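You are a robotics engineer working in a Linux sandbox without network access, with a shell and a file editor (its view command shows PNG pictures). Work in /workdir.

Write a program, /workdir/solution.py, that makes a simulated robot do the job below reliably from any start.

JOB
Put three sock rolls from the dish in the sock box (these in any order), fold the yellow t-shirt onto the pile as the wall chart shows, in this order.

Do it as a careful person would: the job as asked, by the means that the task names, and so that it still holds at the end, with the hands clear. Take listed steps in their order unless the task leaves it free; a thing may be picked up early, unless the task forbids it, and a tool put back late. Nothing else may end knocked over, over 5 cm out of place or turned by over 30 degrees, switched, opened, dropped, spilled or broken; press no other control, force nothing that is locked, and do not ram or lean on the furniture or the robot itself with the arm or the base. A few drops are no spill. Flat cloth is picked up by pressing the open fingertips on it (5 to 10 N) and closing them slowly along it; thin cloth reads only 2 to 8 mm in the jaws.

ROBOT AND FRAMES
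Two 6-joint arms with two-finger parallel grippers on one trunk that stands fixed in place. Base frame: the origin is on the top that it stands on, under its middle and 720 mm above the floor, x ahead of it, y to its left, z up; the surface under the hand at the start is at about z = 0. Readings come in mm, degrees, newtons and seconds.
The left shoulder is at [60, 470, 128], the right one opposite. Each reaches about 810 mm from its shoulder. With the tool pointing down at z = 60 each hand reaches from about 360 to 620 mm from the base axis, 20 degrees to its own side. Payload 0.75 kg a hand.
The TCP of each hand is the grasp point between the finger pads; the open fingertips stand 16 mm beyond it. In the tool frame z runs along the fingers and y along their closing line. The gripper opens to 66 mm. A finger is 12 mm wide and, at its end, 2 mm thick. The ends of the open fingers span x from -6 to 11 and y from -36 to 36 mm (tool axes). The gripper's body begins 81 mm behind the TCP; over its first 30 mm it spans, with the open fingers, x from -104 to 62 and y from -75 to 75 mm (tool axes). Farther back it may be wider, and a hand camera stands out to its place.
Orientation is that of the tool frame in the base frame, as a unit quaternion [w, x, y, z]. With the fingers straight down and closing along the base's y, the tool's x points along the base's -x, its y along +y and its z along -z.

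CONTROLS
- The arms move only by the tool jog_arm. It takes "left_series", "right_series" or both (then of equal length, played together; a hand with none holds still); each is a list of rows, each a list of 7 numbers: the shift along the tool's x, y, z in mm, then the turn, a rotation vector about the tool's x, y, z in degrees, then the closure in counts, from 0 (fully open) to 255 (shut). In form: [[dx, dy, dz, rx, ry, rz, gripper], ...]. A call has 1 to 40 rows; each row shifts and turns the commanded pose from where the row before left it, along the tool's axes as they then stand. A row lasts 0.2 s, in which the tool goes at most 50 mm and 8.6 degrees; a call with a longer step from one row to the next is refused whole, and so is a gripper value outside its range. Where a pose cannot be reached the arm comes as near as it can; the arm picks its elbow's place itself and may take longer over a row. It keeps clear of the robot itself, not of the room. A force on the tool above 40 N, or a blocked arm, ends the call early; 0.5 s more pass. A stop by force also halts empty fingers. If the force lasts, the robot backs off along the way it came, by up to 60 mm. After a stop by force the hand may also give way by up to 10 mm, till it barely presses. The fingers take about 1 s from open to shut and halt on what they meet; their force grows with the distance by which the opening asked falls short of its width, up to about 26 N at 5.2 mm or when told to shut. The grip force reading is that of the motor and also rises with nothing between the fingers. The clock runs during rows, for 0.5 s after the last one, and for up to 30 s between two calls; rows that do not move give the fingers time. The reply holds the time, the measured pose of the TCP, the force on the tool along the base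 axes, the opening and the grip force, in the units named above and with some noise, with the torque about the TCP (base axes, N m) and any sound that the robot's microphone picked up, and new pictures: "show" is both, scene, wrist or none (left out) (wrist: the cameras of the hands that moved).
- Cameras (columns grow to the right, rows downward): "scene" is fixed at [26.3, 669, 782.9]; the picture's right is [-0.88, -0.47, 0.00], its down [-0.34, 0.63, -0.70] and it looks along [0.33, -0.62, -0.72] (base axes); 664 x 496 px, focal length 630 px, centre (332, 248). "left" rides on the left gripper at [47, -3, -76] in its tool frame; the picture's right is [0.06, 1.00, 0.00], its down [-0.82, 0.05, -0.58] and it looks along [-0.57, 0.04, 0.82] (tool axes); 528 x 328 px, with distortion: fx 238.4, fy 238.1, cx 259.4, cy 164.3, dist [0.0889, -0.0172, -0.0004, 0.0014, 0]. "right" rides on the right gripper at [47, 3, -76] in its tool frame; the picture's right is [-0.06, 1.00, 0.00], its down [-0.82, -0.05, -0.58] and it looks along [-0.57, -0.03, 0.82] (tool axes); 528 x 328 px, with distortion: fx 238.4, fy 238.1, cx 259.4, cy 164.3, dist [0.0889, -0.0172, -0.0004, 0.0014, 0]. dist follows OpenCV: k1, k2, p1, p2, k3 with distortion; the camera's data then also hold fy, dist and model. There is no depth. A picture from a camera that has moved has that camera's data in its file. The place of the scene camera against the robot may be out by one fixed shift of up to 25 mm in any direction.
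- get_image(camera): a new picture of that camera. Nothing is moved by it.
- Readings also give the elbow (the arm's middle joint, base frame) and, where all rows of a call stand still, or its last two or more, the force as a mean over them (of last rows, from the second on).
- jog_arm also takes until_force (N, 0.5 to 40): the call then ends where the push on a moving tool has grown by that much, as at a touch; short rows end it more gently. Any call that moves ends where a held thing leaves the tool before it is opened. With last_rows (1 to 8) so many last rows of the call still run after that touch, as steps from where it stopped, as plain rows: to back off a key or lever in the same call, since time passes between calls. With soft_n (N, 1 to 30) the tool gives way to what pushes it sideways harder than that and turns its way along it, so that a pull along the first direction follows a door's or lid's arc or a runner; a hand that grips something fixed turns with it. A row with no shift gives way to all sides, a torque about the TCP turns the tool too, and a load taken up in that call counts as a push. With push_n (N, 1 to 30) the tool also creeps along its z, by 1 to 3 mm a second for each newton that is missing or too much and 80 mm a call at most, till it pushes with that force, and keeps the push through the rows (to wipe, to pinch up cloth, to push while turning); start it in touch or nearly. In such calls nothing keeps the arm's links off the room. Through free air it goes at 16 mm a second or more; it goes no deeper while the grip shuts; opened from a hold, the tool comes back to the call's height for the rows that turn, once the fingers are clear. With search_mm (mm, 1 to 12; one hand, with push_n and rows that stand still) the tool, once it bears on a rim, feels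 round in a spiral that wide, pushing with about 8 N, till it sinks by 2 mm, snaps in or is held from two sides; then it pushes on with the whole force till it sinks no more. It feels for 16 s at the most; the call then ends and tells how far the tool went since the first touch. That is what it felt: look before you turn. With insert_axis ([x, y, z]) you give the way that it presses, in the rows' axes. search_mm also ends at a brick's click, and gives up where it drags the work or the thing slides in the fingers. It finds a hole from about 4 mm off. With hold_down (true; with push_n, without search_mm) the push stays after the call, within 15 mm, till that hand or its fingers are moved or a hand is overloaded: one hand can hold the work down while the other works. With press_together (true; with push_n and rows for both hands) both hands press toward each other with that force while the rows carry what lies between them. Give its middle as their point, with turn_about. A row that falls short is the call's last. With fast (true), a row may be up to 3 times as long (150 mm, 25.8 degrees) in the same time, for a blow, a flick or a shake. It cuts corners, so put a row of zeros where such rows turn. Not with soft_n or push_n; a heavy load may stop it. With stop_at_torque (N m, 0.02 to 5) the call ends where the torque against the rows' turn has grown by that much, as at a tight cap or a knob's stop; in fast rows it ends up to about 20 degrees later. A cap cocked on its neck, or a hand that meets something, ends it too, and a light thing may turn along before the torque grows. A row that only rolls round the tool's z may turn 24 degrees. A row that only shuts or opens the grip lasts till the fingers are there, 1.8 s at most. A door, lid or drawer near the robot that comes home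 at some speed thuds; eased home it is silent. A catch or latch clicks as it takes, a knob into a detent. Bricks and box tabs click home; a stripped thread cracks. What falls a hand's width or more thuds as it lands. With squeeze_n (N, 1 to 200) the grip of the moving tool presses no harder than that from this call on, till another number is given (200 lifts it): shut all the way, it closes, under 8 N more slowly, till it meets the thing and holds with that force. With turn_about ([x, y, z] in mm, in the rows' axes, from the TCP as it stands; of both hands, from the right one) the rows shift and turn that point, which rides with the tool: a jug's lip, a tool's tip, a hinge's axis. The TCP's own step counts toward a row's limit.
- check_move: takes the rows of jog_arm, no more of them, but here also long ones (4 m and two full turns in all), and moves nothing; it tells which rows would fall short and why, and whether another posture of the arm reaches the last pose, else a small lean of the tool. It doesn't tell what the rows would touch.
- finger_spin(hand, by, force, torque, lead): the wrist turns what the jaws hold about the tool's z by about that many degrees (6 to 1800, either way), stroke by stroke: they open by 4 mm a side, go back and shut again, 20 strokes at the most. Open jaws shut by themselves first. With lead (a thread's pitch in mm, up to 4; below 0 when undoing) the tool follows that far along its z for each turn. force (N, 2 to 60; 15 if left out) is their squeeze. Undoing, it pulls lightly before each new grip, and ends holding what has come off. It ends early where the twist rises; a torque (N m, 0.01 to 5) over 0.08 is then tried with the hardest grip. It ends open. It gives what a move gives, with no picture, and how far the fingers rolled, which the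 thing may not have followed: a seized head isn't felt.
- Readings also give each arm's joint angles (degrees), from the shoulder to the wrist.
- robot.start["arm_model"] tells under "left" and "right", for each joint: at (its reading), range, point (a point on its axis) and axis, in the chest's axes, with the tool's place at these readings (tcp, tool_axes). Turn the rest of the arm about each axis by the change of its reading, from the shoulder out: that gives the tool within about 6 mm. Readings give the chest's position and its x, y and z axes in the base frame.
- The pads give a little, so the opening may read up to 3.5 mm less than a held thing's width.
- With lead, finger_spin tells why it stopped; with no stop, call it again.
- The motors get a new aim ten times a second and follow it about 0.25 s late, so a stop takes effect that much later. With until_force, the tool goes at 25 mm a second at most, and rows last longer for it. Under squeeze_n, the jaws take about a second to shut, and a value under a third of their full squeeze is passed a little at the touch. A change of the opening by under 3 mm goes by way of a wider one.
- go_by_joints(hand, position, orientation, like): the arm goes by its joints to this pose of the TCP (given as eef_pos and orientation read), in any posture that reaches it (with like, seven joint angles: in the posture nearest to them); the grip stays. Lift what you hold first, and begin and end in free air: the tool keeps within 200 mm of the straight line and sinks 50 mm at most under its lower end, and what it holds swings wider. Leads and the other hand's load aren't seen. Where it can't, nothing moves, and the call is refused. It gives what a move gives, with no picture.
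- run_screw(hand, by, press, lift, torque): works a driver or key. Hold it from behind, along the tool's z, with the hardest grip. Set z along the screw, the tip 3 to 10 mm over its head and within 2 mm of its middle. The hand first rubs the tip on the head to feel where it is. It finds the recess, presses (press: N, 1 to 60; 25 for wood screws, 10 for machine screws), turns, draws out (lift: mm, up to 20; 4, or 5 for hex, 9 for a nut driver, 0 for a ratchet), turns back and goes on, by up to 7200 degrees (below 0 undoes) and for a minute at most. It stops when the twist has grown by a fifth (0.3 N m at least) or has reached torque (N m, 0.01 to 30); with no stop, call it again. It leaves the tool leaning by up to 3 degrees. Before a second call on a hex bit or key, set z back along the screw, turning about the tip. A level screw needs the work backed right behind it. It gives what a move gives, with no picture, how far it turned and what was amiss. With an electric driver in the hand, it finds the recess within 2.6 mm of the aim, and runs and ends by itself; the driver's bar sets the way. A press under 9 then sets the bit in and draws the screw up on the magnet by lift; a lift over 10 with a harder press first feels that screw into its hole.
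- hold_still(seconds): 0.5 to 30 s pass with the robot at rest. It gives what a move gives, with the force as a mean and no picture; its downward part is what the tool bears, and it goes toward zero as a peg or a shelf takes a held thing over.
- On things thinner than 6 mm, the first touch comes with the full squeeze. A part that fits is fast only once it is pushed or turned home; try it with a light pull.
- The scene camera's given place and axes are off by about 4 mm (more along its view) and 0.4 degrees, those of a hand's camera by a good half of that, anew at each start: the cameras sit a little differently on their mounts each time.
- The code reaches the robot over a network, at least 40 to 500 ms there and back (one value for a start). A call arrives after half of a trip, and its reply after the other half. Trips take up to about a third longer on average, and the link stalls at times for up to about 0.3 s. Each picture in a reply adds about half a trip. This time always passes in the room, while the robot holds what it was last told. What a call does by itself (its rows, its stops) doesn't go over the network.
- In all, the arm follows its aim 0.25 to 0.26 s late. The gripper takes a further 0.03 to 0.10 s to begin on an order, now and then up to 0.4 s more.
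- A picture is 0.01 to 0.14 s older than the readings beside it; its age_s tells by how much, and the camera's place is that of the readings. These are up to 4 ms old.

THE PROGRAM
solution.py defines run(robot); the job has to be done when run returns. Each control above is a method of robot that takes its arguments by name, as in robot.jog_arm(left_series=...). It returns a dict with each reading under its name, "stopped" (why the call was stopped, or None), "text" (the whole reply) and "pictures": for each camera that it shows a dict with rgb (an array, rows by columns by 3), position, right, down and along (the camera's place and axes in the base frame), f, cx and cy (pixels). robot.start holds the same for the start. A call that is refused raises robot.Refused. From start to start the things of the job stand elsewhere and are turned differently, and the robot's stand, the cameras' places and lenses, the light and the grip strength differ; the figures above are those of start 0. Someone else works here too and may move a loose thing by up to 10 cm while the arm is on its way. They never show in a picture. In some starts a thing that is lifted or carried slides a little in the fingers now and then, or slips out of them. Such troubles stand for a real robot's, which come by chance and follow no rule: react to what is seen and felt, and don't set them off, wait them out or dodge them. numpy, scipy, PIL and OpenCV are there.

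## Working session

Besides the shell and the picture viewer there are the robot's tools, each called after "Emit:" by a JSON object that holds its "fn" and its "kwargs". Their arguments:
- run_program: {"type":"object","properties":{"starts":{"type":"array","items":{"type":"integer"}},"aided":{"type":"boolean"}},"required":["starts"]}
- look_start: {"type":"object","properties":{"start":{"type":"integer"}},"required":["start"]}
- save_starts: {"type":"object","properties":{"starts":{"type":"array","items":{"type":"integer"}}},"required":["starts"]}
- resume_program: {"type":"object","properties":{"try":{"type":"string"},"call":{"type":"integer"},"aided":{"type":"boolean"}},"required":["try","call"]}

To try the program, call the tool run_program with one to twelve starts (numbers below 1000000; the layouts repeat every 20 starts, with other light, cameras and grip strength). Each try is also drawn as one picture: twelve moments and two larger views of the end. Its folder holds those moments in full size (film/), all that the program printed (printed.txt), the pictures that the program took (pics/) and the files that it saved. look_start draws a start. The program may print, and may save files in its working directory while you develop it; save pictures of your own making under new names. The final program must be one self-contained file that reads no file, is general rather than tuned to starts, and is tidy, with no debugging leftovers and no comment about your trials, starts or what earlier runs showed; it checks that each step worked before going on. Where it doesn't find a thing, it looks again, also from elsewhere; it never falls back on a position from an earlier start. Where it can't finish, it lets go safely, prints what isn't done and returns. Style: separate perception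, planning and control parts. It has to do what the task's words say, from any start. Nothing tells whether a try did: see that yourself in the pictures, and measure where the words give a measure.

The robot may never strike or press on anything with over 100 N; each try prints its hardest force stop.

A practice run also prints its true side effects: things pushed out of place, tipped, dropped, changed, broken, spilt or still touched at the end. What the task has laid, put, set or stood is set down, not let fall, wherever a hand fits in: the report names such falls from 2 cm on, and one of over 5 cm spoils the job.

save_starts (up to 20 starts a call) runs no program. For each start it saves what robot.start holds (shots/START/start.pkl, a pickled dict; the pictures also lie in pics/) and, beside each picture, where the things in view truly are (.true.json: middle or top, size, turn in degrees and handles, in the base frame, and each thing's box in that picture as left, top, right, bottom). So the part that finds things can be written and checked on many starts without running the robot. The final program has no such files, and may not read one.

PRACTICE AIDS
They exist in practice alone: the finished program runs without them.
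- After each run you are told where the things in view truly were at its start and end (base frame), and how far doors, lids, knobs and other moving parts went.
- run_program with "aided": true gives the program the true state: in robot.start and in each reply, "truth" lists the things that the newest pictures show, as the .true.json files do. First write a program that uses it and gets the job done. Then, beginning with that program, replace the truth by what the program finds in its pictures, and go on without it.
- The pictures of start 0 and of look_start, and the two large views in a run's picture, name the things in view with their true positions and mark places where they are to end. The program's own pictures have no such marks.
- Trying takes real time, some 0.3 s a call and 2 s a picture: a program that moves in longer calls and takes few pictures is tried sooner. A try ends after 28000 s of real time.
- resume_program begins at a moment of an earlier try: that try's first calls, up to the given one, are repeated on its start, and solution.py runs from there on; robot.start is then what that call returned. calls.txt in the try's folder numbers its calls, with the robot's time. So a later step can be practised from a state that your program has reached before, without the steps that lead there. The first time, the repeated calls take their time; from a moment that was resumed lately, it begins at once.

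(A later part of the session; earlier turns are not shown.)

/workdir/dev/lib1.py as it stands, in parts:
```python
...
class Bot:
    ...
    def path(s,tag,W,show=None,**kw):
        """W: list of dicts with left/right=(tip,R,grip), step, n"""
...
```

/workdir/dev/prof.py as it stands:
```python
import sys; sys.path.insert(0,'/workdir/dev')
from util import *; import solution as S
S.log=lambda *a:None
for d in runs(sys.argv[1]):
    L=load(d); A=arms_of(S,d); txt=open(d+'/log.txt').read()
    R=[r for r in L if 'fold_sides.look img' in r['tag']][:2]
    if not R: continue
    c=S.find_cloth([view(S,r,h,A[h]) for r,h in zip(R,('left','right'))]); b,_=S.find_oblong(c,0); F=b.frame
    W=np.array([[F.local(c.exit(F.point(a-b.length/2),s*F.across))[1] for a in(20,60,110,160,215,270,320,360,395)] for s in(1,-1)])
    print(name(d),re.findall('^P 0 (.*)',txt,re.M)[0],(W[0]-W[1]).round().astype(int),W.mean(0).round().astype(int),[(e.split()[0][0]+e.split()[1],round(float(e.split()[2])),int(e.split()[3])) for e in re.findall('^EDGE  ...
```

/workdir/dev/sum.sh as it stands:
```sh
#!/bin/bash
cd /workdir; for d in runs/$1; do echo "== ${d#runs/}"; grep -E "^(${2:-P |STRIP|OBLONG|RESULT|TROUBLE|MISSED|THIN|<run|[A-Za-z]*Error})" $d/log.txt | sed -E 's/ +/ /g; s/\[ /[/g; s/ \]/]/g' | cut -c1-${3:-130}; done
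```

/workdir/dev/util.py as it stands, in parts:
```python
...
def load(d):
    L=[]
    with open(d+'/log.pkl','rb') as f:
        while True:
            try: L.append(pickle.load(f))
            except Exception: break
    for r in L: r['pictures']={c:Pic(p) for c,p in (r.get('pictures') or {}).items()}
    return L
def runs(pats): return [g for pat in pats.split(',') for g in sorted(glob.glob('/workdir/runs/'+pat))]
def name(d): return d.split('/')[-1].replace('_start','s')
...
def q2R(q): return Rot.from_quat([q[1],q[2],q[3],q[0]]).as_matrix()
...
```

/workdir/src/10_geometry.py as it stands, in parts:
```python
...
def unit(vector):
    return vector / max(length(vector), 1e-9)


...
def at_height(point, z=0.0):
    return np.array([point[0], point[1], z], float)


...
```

```bash
cd /workdir && dev/sum.sh '021*' '^P |STRIP|PACKET|SCOOP|RESULT|TROUBLE|MISSED|SNAG|Error' 700 | tr '\n' ';' | sed 's/==/\n/g;s/PACKET//g'; python3 dev/prof.py '021*' | cut -c1-110; python3 dev/relief.py '021*' 10 1.0
```

```text
 021_start482;P 0 (15, 15, 48, 22);STRIP [429.7 182.1 8.9];TROUBLE out of reach;
 021_start505;P 0 (15, 35, 42, 26);STRIP [429.3 170.9 10.3]; 0 [211. 179.1 10.8 99.2 42. 33.6 2.9 -2.];SCOOP 7.5; 42.0 [206.3 185. 15.4 97.5 43.9 29.9 3.2 -4.];RESULT [7.1 -1.1 0.9]; 42.0 [205.6 186. 14.3 98.2 38. 29.4 2.6 -4.];RESULT [6.2 -1.7 0.2];
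 021_start527;P 0 (10, 20, 50, 30);STRIP [429.7 179.8 10.];MISSED ['left']; 0 [212.3 184. 9.3 98.4 32. 21.1 2.8 4.];SCOOP 8.0; 42.0 [203. 196.9 13.4 94.8 48. 26.7 2.7 -4.];RESULT [11.2 2.9 3.1]; 42.0 [201.9 195.1 14. 96.1 41.5 25.1 3. -6.];RESULT [12. 3.9 2.7]; 42.0 [201.3 195.1 13.3 97.3 39.7 25.2 3.1 -6.];RESULT [12.5 4.2 3.];
 021_start548;P 0 (20, 20, 42, 18);STRIP [425.4 178.4 9.6];TROUBLE out of reach;
 021_start570;P 0 (15, 15, 48, 22);STRIP [428.9 179.6 9.8]; 0 [214.1 186.5 8.7 98.5 38.9 30. 2. -4.];SCOOP 7.2; 42.0 [204.6 196.4 11.2 97.6 50.3 33. 2.2 -10.];RESULT [1.3 2.1 3.8]; 42.0 [206.9 197.8 9. 97.2 42. 30. 2.4 -12.];RESULT [1.6 1.5 3.]; 42.0 [208.1 196.8 8.4 97.6 38. 30.7 2.7 -12.];RESULT [2.2 1.7 3.5];
 021_start594;P 0 (15, 35, 42, 26);STRIP [428. 168. 11.7]; 0 [208.5 182.9 7.8 98.6 39.9 30.1 3.2 0.];SCOOP 6.9; 42.0 [203.1 186.4 11.9 97.1 41.6 30.8 2.5 -6.];RESULT [11.2 0.6 4.6]; 42.0 [205.1 185.9 11.7 97.1 36. 28.4 2.8 -4.];RESULT [10.1 0.5 4.4];
 021_start615;P 0 (10, 20, 50, 30);STRIP [427.7 186. 10.1]; 0 [212.7 184.4 5.4 98.1 43.7 28. 3. -4.];SCOOP 6.7; 42.0 [205.8 188.7 10.7 98.4 44. 26.4 2.4 -4.];RESULT [8.6 0. 2.2]; 42.0 [205.9 189.8 10.7 98.3 34. 26.2 2.7 -4.];RESULT [8.5 -1.5 1.9];MISSED ['right'];
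 021_start637;P 0 (20, 20, 42, 18);STRIP [428.1 186.2 9.6]; 0 [208.3 197.7 8.1 98.2 35.8 26.1 1.8 2.];SCOOP 6.3; 42.0 [203.3 204.5 9.4 97.2 37.4 27. 2.2 -6.];RESULT [14.6 -5. 0.2]; 42.0 [204.4 204.1 10. 96.6 30. 24. 2.3 -4.];RESULT [13.4 -4.7 -1.];
 021_start659;P 0 (15, 15, 48, 22);STRIP [429.2 177. 12.7]; 0 [212.2 185.8 8. 98.3 36. 26.6 2. -8.];SCOOP 7.6; 42.0 [205.6 196. 10.6 97.1 46. 28.3 2.6 -12.];RESULT [7.5 -3.8 5.2]; 42.0 [209.3 196.3 10.5 96.4 35.8 26.5 3.1 -12.];RESULT [6.2 -4.2 4.2];
 021_start668;P 0 (15, 35, 42, 26);STRIP [426.2 176.2 10.4]; 0 [207.3 183.4 9.8 99.2 43.9 30. 1.7 -2.];SCOOP 7.1; 42.0 [202.8 187.5 13.3 97.2 45.7 30. 2.5 -4.];RESULT [9.3 1.5 2.4]; 42.0 [202.3 188.5 13.2 97.5 42.7 30.8 2.5 -2.];RESULT [8.1 1.3 2.6]; 42.0 [202.2 188.4 12.3 97.7 35.9 27.1 2.9 -4.];RESULT [8.2 1.3 2.8];
 021_start694;P 0 (10, 20, 50, 30);STRIP [423.9 171.7 9.]; 0 [211.8 185.1 11.5 97.5 40. 30.6 3.7 4.];SCOOP 7.8; 42.0 [203.2 189.4 13.2 96.5 45.9 31. 2.1 0.];RESULT [-5.5 6.2 4.8]; 42.0 [205.3 189.4 13. 97. 38. 28.5 2.7 -2.];RESULT [-6.5 5.8 4.];
 021_start719;P 0 (20, 20, 42, 18);STRIP [428. 167.4 11.]; 0 [201. 173.2 4.3 100.8 36. 28. 2.5 -16.];SCOOP 6.2; 42.0 [199.2 182. 5.6 99.6 45. 29.8 2.6 -16.];RESULT [2. -3.4 3.8]; 42.0 [199.5 181.6 6.3 99.5 37.6 29. 3.1 -16.];RESULT [1.7 -3.6 3.6];021s482 (15, 15, 48, 22) [182 184 186 189 186 180 180 174 170] [-2  0  2  1  0  0 -1 -2 -4] [('r36', 94, 36), 
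021s505 (15, 35, 42, 26) [158 162 168 172 172 168 176 178 174] [-6 -2 -2  0  1  0  0  1 -1] [('r36', 94, 35), 
021s527 (10, 20, 50, 30) [170 172 174 178 184 182 186 186 176] [-4 -2  0  1  1 -2 -1  2  0] [('r36', 100, 8), 
021s548 (20, 20, 42, 18) [167 169 176 182 180 178 182 181 174] [-4 -4 -1  0  0  1  1 -2 -2] [('r36', 91, 35), 
021s570 (15, 15, 48, 22) [174 180 182 182 180 176 178 180 178] [-4  0  1  1  1 -1  0  0 -3] [('r36', 95, 43), 
021s594 (15, 35, 42, 26) [162 164 166 168 168 168 174 176 178] [-2 -2  0  0  1  0  0  0 -2] [('r36', 99, 39), 
021s615 (10, 20, 50, 30) [170 174 182 186 188 184 190 196 188] [-6 -1 -2 -1  1  1  1  1 -1] [('r36', 102, 40),
021s637 (20, 20, 42, 18) [177 185 189 195 193 187 185 183 181] [ 1  0  0  1  2  1  0 -2 -3] [('r36', 107, 67),
021s659 (15, 15, 48, 22) [169 175 179 179 179 179 177 179 179] [ 0  0  0 -1  1  0  0  1 -1] [('r36', 93, 35), 
021s668 (15, 35, 42, 26) [164 166 170 178 178 176 184 182 180] [-5 -4 -1 -1  1 -2  1  4  2] [('r36', 98, 37), 
021s694 (10, 20, 50, 30) [164 164 171 173 173 171 177 179 178] [ 2  2  2  0 -1 -3 -1  2  2] [('r36', 96, 52), 
021s719 (20, 20, 42, 18) [154 156 160 168 166 168 174 176 174] [-6 -4 -1  0  0  0 -1  4  2] [('r36', 101, 37),
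```

View /workdir/tmp/m.png

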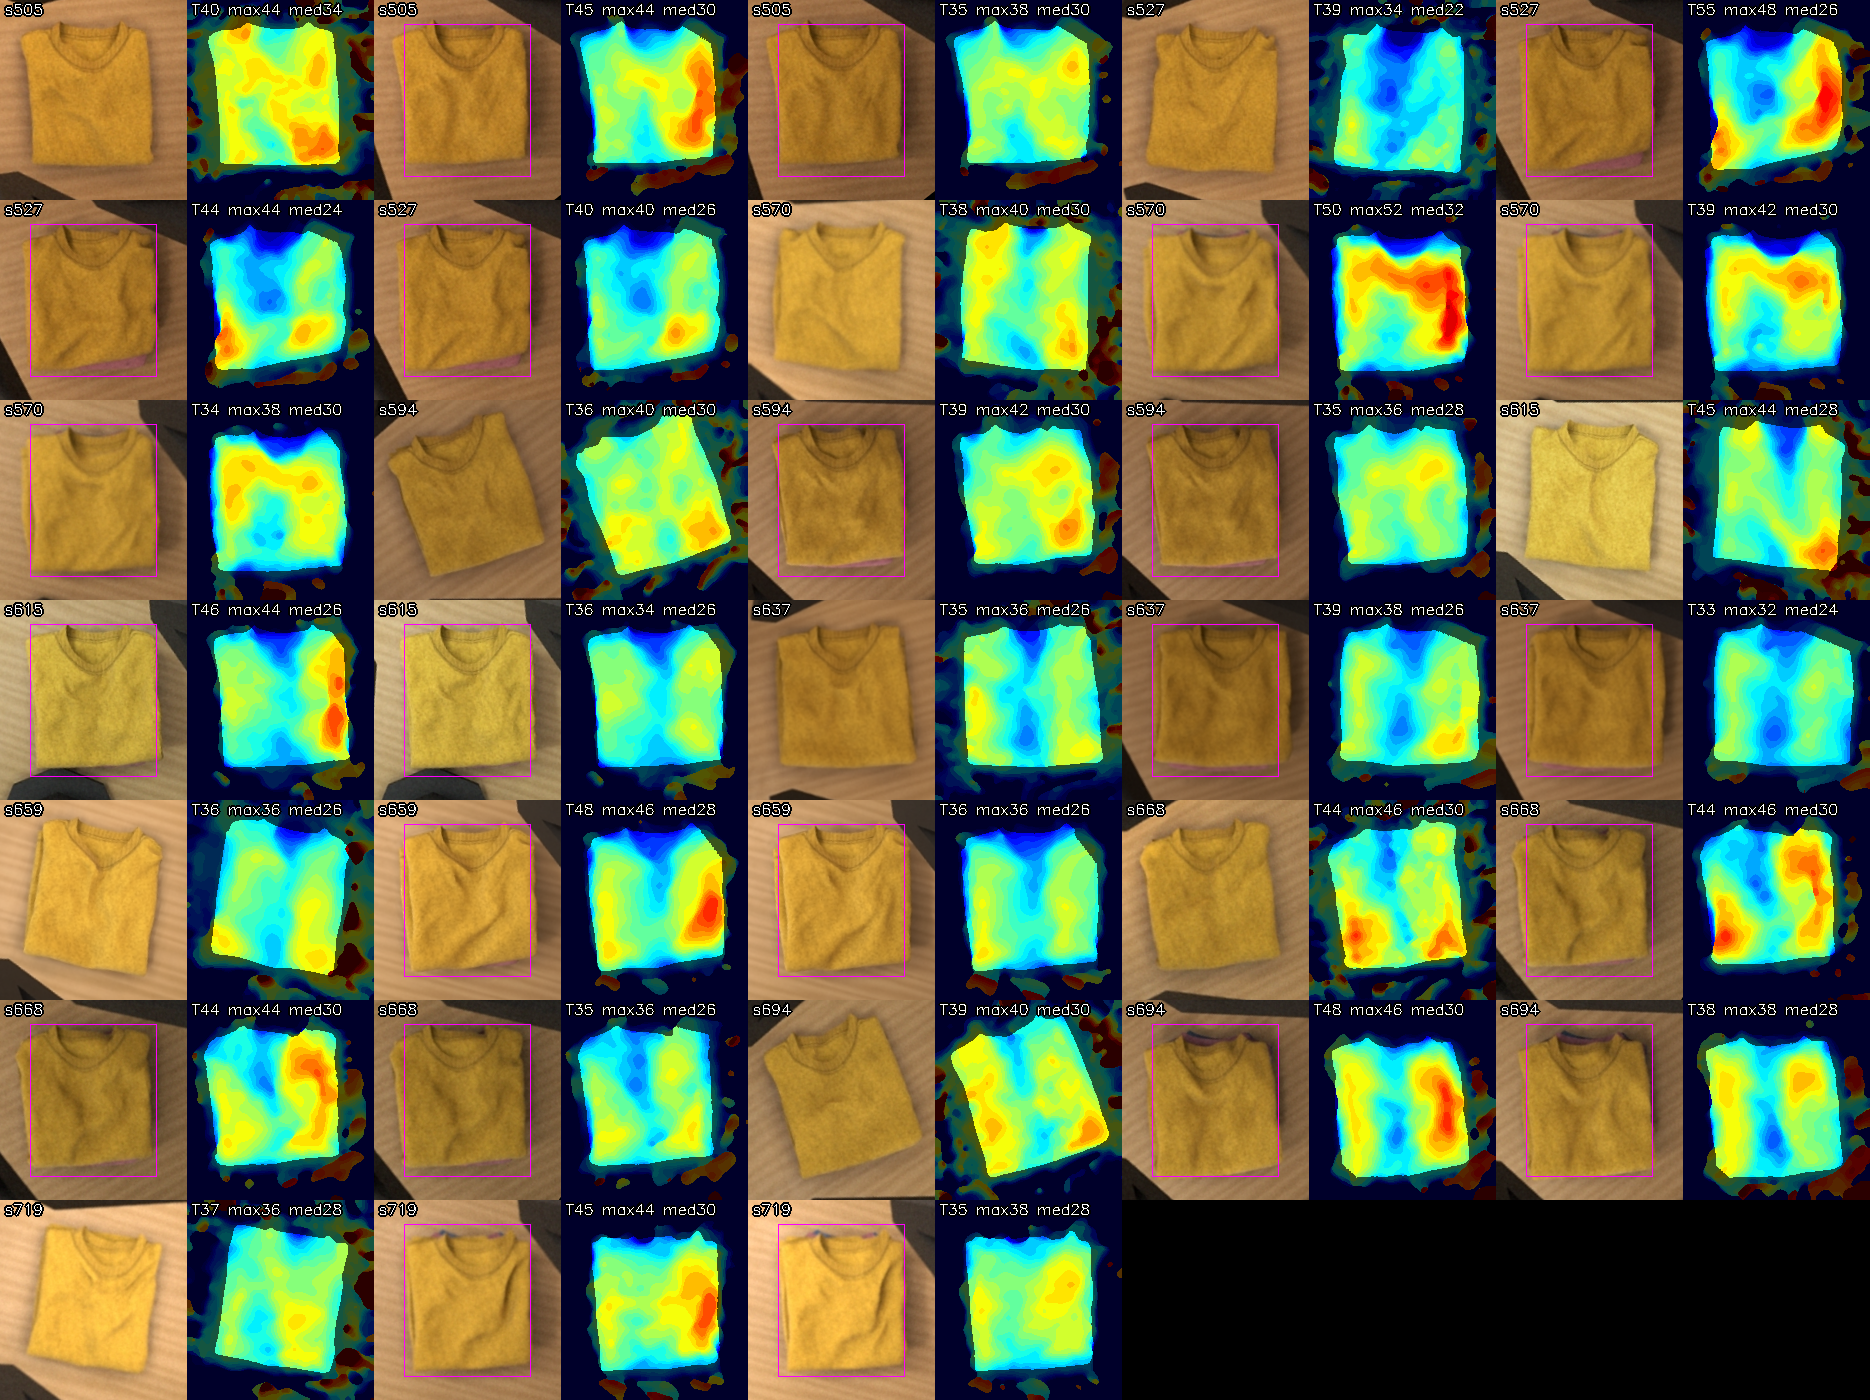

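```bash
cd /workdir && for s in 482 548; do grep -B3 -A1 TROUBLE runs/021_start$s/log.txt | cut -c1-200; done; cat > tmp/t.py <<'E'
import sys; sys.path.insert(0,'/workdir/dev')
from util import *; import solution as S
for d in runs('021_start482,021_start548'):
    for r in load(d):
        if 'out of reach' in r.get('text',''):
            print(r['n'],[l for l in r['text'].split('\n') if 'reach' in l])
            for h in('left','right'): print(h,r[h+'_eef_pos'],r[h+'_eef_pos']-200*q2R(r[h+'_orientation'])[:,2],r[h+'_elbow'],r[h+'_joint angles'])
for d in runs('020*,021*'):
    L=load(d); out=[]
    for i,r in enumerate(L):
        if r['tag'] in('snap look','snap end'):
            T=[t for q in L[i-2:i+1] for t in q.get('truth') or [] if 'yellow' in t['name']]; k=L[i-1]['tag'].split('.')[0]
            if T and k in('fold_sides','fold_in_half','slide','result') and len(out)<4:
                c=np.array(T[-1]['own_corners']); n=np.array(T[-1]['neck']); C=np.array(T[-1]['centre']); u=S.unit(S.at_height(n-C))
                out.append(f"{k[:7]} hem {c[:2,0].astype(int)} over {(n-c[:2].mean(0))@u:.0f} z{n[2]:.0f}")
    print(name(d),*out,sep=' | ')
print(T[-1])
E
python3 tmp/t.py; python3 dev/show.py '021_start482,021_start548,021_start719,021_start570,021_start505,021_start659' 6 0.72 'top:snap look:3:5' 'top:snap look:5:6'
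```

```text
112 fold_in_half.take r1 t201.9 real1356  | l [522  12  20] e[ 0 -3  6] F[ 5 -4 -2] w3.3 | r [ 517 -119   15] e[0 1 1] F[ 1  1 -4] w4.0
GRIP [3.3, 4.0]
113 fold_in_half r15 t205.8 real1400  | l [133 -34  45] e[10  0 13] F[ 0 -1  1] w3.3 | r [ 143 -167   31] e[ 2  2 -1] F[1 2 4] w4.0
TROUBLE out of reach
114 recover r2 t207.0 real1413  | l [131 -32  37] e[-2  3 -3] F[-1  5 -1] w3.3 | r [ 143 -170   27] e[ 0 -2 -4] F[-2 -2  0] w4.0
115 fold_in_half.take r2 t210.4 real1351  | l [518  33  15] e[ 1 -2  1] F[ 5 -4 -2] w4.4 | r [526 -99  17] e[2 4 3] F[-2  0 -2] w3.6
GRIP [4.4, 3.6]
116 fold_in_half r15 t214.3 real1400  | l [138 -16  36] e[ 6 -3  4] F[ 1 -2  3] w4.4 | r [ 152 -152   30] e[ 4 -2 -2] F[0 2 3] w3.6
TROUBLE out of reach
117 recover r2 t215.4 real1413  | l [138 -12  34] e[ 0  4 -2] F[-1  5  1] w4.4 | r [ 151 -152   26] e[-1 -1 -5] F[-3 -2  1] w3.6
113 ["left hand out of reach, approached as far as the arm can: row 15 (row 15: the arm would meet the robot's body; short by 15.0 mm and 1.0 degrees)"]
left [122.1, -28.3, 57.6] [ 64.9  72.1 220.9] [62.0, 317.1, 393.0] [89.3, 18.7, 0.0, 106.4, -36.6, 28.0, 34.5]
right [137.6, -175.9, 43.9] [ 106.3 -260.8  222.3] [60.0, -468.1, 434.0] [77.4, -10.8, 0.0, 145.8, -10.8, 18.8, -9.3]
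116 ["left hand out of reach, approached as far as the arm can: row 15 (row 15: the arm would meet the robot's body; short by 4.0 mm and 0.0 degrees)"]
left [120.5, -18.3, 52.1] [ 71.2  78.1 220.2] [64.0, 321.1, 394.9] [88.4, 17.8, 0.0, 107.9, -30.3, 27.4, 32.1]
right [152.1, -164.2, 43.0] [ 115.8 -243.2  223.1] [64.9, -450.0, 433.1] [76.3, -7.5, 0.0, 142.0, -13.8, 20.6, -9.7]
020s242 | fold_si hem [129 141] over 415 z2 | fold_in hem [112 133] over -4 z19 | slide hem [371 385] over -4 z12
020s265 | fold_si hem [128 147] over 417 z2 | fold_in hem [128 143] over 18 z10 | slide hem [471 452] over 17 z6
020s280 | fold_si hem [128 139] over 423 z2 | fold_in hem [127 138] over 1 z10 | slide hem [532 496] over 1 z8
020s307 | fold_si hem [131 142] over 418 z2 | fold_in hem [130 134] over 11 z18 | slide hem [510 491] over 10 z9
020s328 | fold_si hem [136 136] over 418 z2 | fold_in hem [138 138] over 3 z17 | slide hem [358 381] over 3 z15
020s341 | fold_si hem [132 138] over 417 z3 | fold_in hem [136 143] over 21 z9 | slide hem [348 358] over 17 z3
020s370 | fold_si hem [132 136] over 416 z2 | fold_in hem [134 142] over 19 z10 | slide hem [361 376] over 16 z4
020s383 | fold_si hem [127 134] over 425 z2 | fold_in hem [130 132] over -0 z8 | slide hem [538 497] over -1 z8
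020s404 | fold_si hem [120 127] over 410 z2 | fold_in hem [105 100] over -11 z11 | slide hem [516 481] over -12 z9
020s434 | fold_si hem [135 136] over 416 z2 | fold_in hem [126 130] over -1 z18 | slide hem [515 491] over -5 z8
020s455 | fold_si hem [127 133] over 417 z2 | fold_in hem [116 122] over 12 z12 | slide hem [362 370] over 9 z6
020s477 | fold_si hem [132 141] over 405 z2 | fold_in hem [130 136] over 10 z17 | slide hem [506 479] over 7 z18
021s482 | fold_si hem [132 128] over 422 z2
021s505 | fold_si hem [148 151] over 412 z3 | fold_in hem [136 138] over 20 z15 | slide hem [455 451] over 17 z9 | result hem [466 458] over 13 z48
021s527 | fold_si hem [148 154] over 416 z3 | fold_in hem [139 146] over 38 z7 | slide hem [498 476] over 38 z2 | result hem [468 446] over 37 z43
021s548 | fold_si hem [140 150] over 412 z2
021s570 | fold_si hem [139 144] over 416 z2 | fold_in hem [130 138] over 31 z12 | slide hem [349 358] over 31 z3 | result hem [410 423] over 26 z43
021s594 | fold_si hem [134 146] over 411 z2 | fold_in hem [119 136] over 18 z10 | slide hem [506 481] over 13 z5 | result hem [509 476] over 12 z48
021s615 | fold_si hem [143 148] over 417 z2 | fold_in hem [124 130] over 25 z15 | slide hem [352 362] over 25 z7 | result hem [366 386] over 17 z43
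021s637 | fold_si hem [134 144] over 416 z2 | fold_in hem [115 129] over 18 z4 | slide hem [509 478] over 18 z2 | result hem [521 483] over 18 z43
021s659 | fold_si hem [140 145] over 416 z3 | fold_in hem [129 131] over 27 z4 | slide hem [320 342] over 27 z2 | slide hem [349 349] over 26 z2
021s668 | fold_si hem [137 150] over 414 z2 | fold_in hem [120 130] over 20 z11 | slide hem [503 475] over 21 z7 | result hem [497 466] over 14 z49
021s694 | fold_si hem [137 136] over 417 z2 | fold_in hem [126 127] over 15 z17 | slide hem [491 483] over 9 z5 | result hem [487 461] over 8 z43
021s719 | fold_si hem [138 150] over 415 z2 | fold_in hem [108 125] over -6 z21 | slide hem [342 344] over -3 z20 | slide hem [369 359] over -1 z18
{'name': 'small yellow t-shirt', 'centre': [401.0, -443.0, 55.0], 'corners': [[460.0, -314.0, 43.0], [282.0, -396.0, 65.0], [347.0, -555.0, 56.0], [522.0, -499.0, 49.0]], 'top_z': 77.0, 'own_corners': [[484.0, -368.0, 54.0], [487.0, -412.0, 52.0], [407.0, -492.0, 54.0], [387.0, -404.0, 51.0]], 'lies_open': 0.26, 'neck': [496.0, -424.0, 56.0]}
14
```

View /workdir/tmp/m.png

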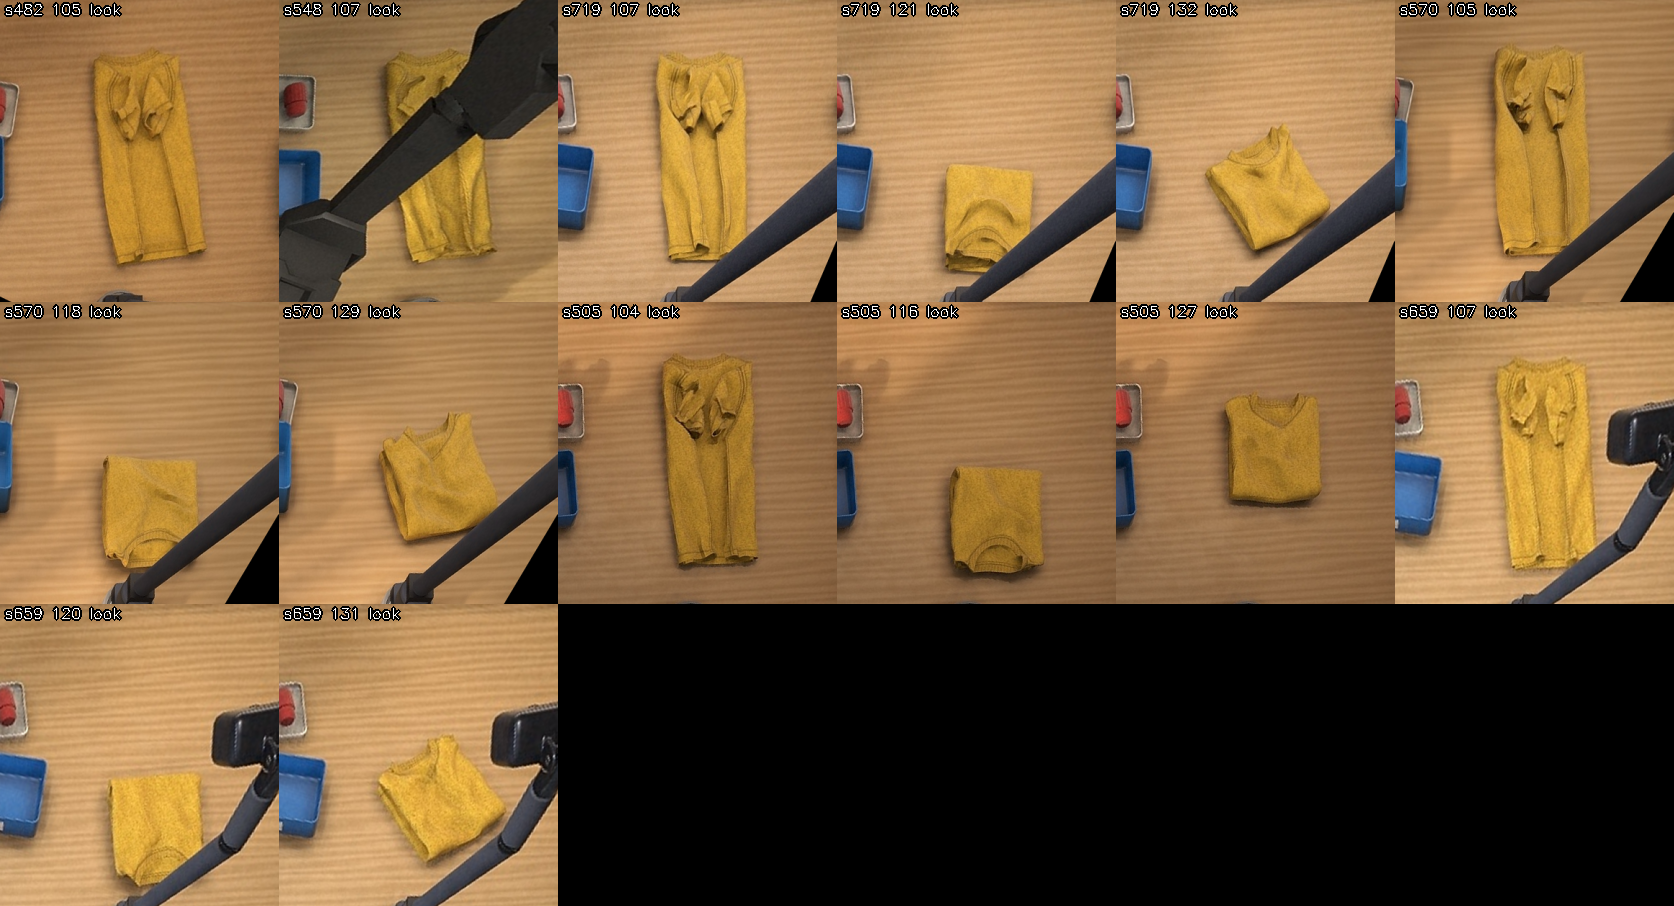

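```bash
cd /workdir && wc -l src/*.py dev/*.py && cat src/00_head.py src/10_geometry.py
```

```text
    14 src/00_head.py
   141 src/10_geometry.py
   467 src/20_perception.py
   226 src/30_planning.py
   294 src/40_control.py
   439 src/50_job.py
    11 dev/clip.py
     7 dev/ed.py
    68 dev/fake.py
    35 dev/fit.py
    23 dev/fold1.py
    37 dev/fold2.py
    20 dev/jumps.py
    18 dev/kin.py
    43 dev/lib0.py
   110 dev/lib1.py
   115 dev/lib3.py
    31 dev/lib4.py
    15 dev/masks.py
    12 dev/mkset.py
    12 dev/mont.py
    13 dev/pilechk.py
    10 dev/prof.py
    51 dev/proxy.py
     5 dev/r1.py
    32 dev/relief.py
    20 dev/res.py
    22 dev/show.py
    16 dev/strips.py
    61 dev/util.py
    16 dev/widths.py
    78 dev/x1.py
    87 dev/x2.py
   127 dev/x3.py
    15 dev/x4.py
    93 dev/x5.py
   108 dev/x6.py
    21 dev/x7.py
    21 dev/x8.py
     1 dev/x_none.py
    12 dev/x_survey.py
  2947 total
"""Put the sock rolls in their box, then fold the yellow t-shirt onto the pile.

Lengths are in mm, angles in degrees, forces in newtons, places in the base frame.
"""
import re
from collections import namedtuple
from itertools import combinations, permutations

import cv2
import numpy as np
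from scipy.ndimage import gaussian_filter, median_filter
from scipy.optimize import least_squares, minimize
from scipy.spatial import cKDTree
from scipy.spatial.transform import Rotation
# ---------------------------------------------------------------------------
# Geometry
# ---------------------------------------------------------------------------

UP = np.array([0.0, 0.0, 1.0])
TIP = np.array([2.5, 0.0, 16.0])  # middle of the fingertips from the TCP, tool axes

Pose = namedtuple("Pose", "tip axes")


def turn(x=0.0, y=0.0, z=0.0):
    """Rotation matrix of a rotation vector in degrees."""
    return cv2.Rodrigues(np.radians([x, y, z]).astype(float))[0]


def turn_between(first, second):
    """Rotation vector in degrees, in the first frame's axes, that leads to the second."""
    return Rotation.from_matrix(first.T @ second).as_rotvec(degrees=True)


def length(vector):
    return float(np.linalg.norm(vector))


def unit(vector):
    return vector / max(length(vector), 1e-9)


def heading(vector):
    return float(np.degrees(np.arctan2(vector[1], vector[0])))


def direction(angle):
    return np.array([np.cos(np.radians(angle)), np.sin(np.radians(angle)), 0.0])


def wrap(angle, period=360.0):
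    return (angle + period / 2) % period - period / 2


def at_height(point, z=0.0):
    return np.array([point[0], point[1], z], float)


def attitude_of(pose):
    """Yaw, pitch and lean of a pose, as Arm.pose takes them."""
    ahead, sideways, fingers = (pose.axes * [-1, 1, 1]).T
    return heading(ahead), np.degrees(np.arcsin(ahead[2])), heading([-fingers[2], sideways[2]])


class Frame:
    """A level frame on the table: 'along' points at its yaw, 'across' to the left of that."""

    def __init__(self, origin, yaw):
        self.origin, self.yaw = at_height(origin), wrap(yaw)
        self.along, self.across = direction(yaw), direction(yaw + 90)

    def ahead(self):
        """The frame with the same origin and axis that points away from the robot."""
        return Frame(self.origin, wrap(self.yaw, 180))

    def point(self, along, across=0.0, z=0.0):
        return self.origin + along * self.along + across * self.across + z * UP

    def place(self, template):
        """The base-frame points of an array of (along, across) pairs."""
        return self.origin + template @ [self.along, self.across]

    def local(self, points):
        """The along and across coordinates of base-frame points."""
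        offset = np.asarray(points)[..., :2] - self.origin[:2]
        return offset @ self.along[:2], offset @ self.across[:2]


class Arm:
    """Kinematics of one arm. Joints: base, shoulder, elbow, forearm roll, wrist, tool roll."""

    UPPER, FORE, HAND, SLANT = 305.94, 300.0, 199.8, 11.31
    REACH = 590.0  # shoulder to wrist, short of a straight elbow
    ELBOW_ROOM = 80.0  # how far the elbow may stand outside its shoulder
    BODY = np.array([[x, y, -97.0] for x in (-104, 62) for y in (-75, 75)])
    TILTS = np.array([(p, l) for p in range(-40, 81) for l in range(-50, 51, 2)], float)
    TILTED = Rotation.from_euler("YX", TILTS * [-1, 1], degrees=True).as_matrix() * [-1, 1, -1]

    def __init__(self, side):
        self.side = side
        self.shoulder = np.array([60.0, 470.0 * side, 128.0])
        self.offsets = np.zeros(6)  # true joint angles less their readings
        self.camera_error = np.zeros(6)  # the camera's turn and shift on its mount
        self.table_tint = np.zeros(2)  # how this arm's camera sees the table's colour

    def forward(self, q):
        base = turn(z=q[0])
        elbow = self.shoulder + self.UPPER * (base @ turn(y=q[1] + self.SLANT))[:, 2]
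        forearm = base @ turn(y=q[1] + q[2])
        axes = forearm @ turn(z=q[3]) @ turn(y=q[4]) @ turn(z=q[5])
        return Pose(elbow + self.FORE * forearm[:, 2] + axes @ (TIP + self.HAND * UP), axes)

    def inverse(self, pose):
        """The joint angles for a pose; with many tool axes, an array for each joint."""
        x, y, z = (pose.tip - pose.axes @ (TIP + self.HAND * UP) - self.shoulder).T
        span, excess = np.sqrt(x * x + y * y + z * z), self.UPPER ** 2 - self.FORE ** 2
        upper = np.arccos(np.clip((span ** 2 + excess) / (2 * self.UPPER * span), -1, 1))
        fore = np.arccos(np.clip((span ** 2 - excess) / (2 * self.FORE * span), -1, 1))
        base, slope = np.arctan2(y, x), np.arctan2(np.hypot(x, y), z) + fore
        forearm = Rotation.from_euler("ZY", np.stack([base, slope], -1)).as_matrix()
        hand = np.einsum("...ki,...kj->ij...", forearm, pose.axes)
        slant = np.radians(self.SLANT)
        return np.degrees([base, slope - fore - upper - slant, upper + fore + slant,
                           np.arctan2(hand[1, 2], hand[0, 2]), np.arccos(np.clip(hand[2, 2], -1, 1)),
                           np.arctan2(hand[2, 1], -hand[2, 0])])

    def pose(self, tip, yaw, pitch=0.0, lean=0.0):
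        """The pose at this fingertip place whose tilt is nearest to the one asked and in reach.

        The jaws close across the yaw. Pitch points the fingers toward the yaw and keeps both
        tips level; lean points them to the left of it.
        """
        axes = turn(z=yaw) @ self.TILTED
        base, shoulder, elbow, twist, bend, roll = self.inverse(Pose(tip, axes))
        wrist = tip - axes @ (TIP + self.HAND * UP) - self.shoulder
        elbow_radius = self.UPPER * np.sin(np.radians(shoulder + self.SLANT))
        lowest = tip[2] + (axes[:, 2] @ self.BODY.T).min(1)
        faults = [np.linalg.norm(wrist, axis=1) - self.REACH, 110 - np.hypot(*wrist.T[:2]),
                  shoulder - 66, elbow - 170, bend - 120, 18 - bend, np.abs(twist) - 120,
                  np.abs(wrap(twist + roll) - twist) - 166, 25 - lowest,
                  np.minimum(10 - wrist[:, 0], -self.side * wrist[:, 1] - 220),  # the trunk
                  self.side * elbow_radius * np.sin(np.radians(base)) - self.ELBOW_ROOM]
        cost = (self.TILTS - [pitch, lean]) ** 2 @ [1, 3] + 1e3 * np.maximum(faults, 0).sum(0)
        return Pose(np.array(tip, float), axes[cost.argmin()])

    def azimuth(self, point):
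        return heading(point[:2] - self.shoulder[:2])

    def easy_yaw(self, point, yaw):
        """Of the two yaws with this closing line, the one that faces away from the shoulder."""
        return self.azimuth(point) + wrap(yaw - self.azimuth(point), 180)

    def mirrored(self, q):
        """This arm's version of a posture of the left arm."""
        return np.array(q, float) * [self.side, 1, 1, self.side, 1, self.side]
```

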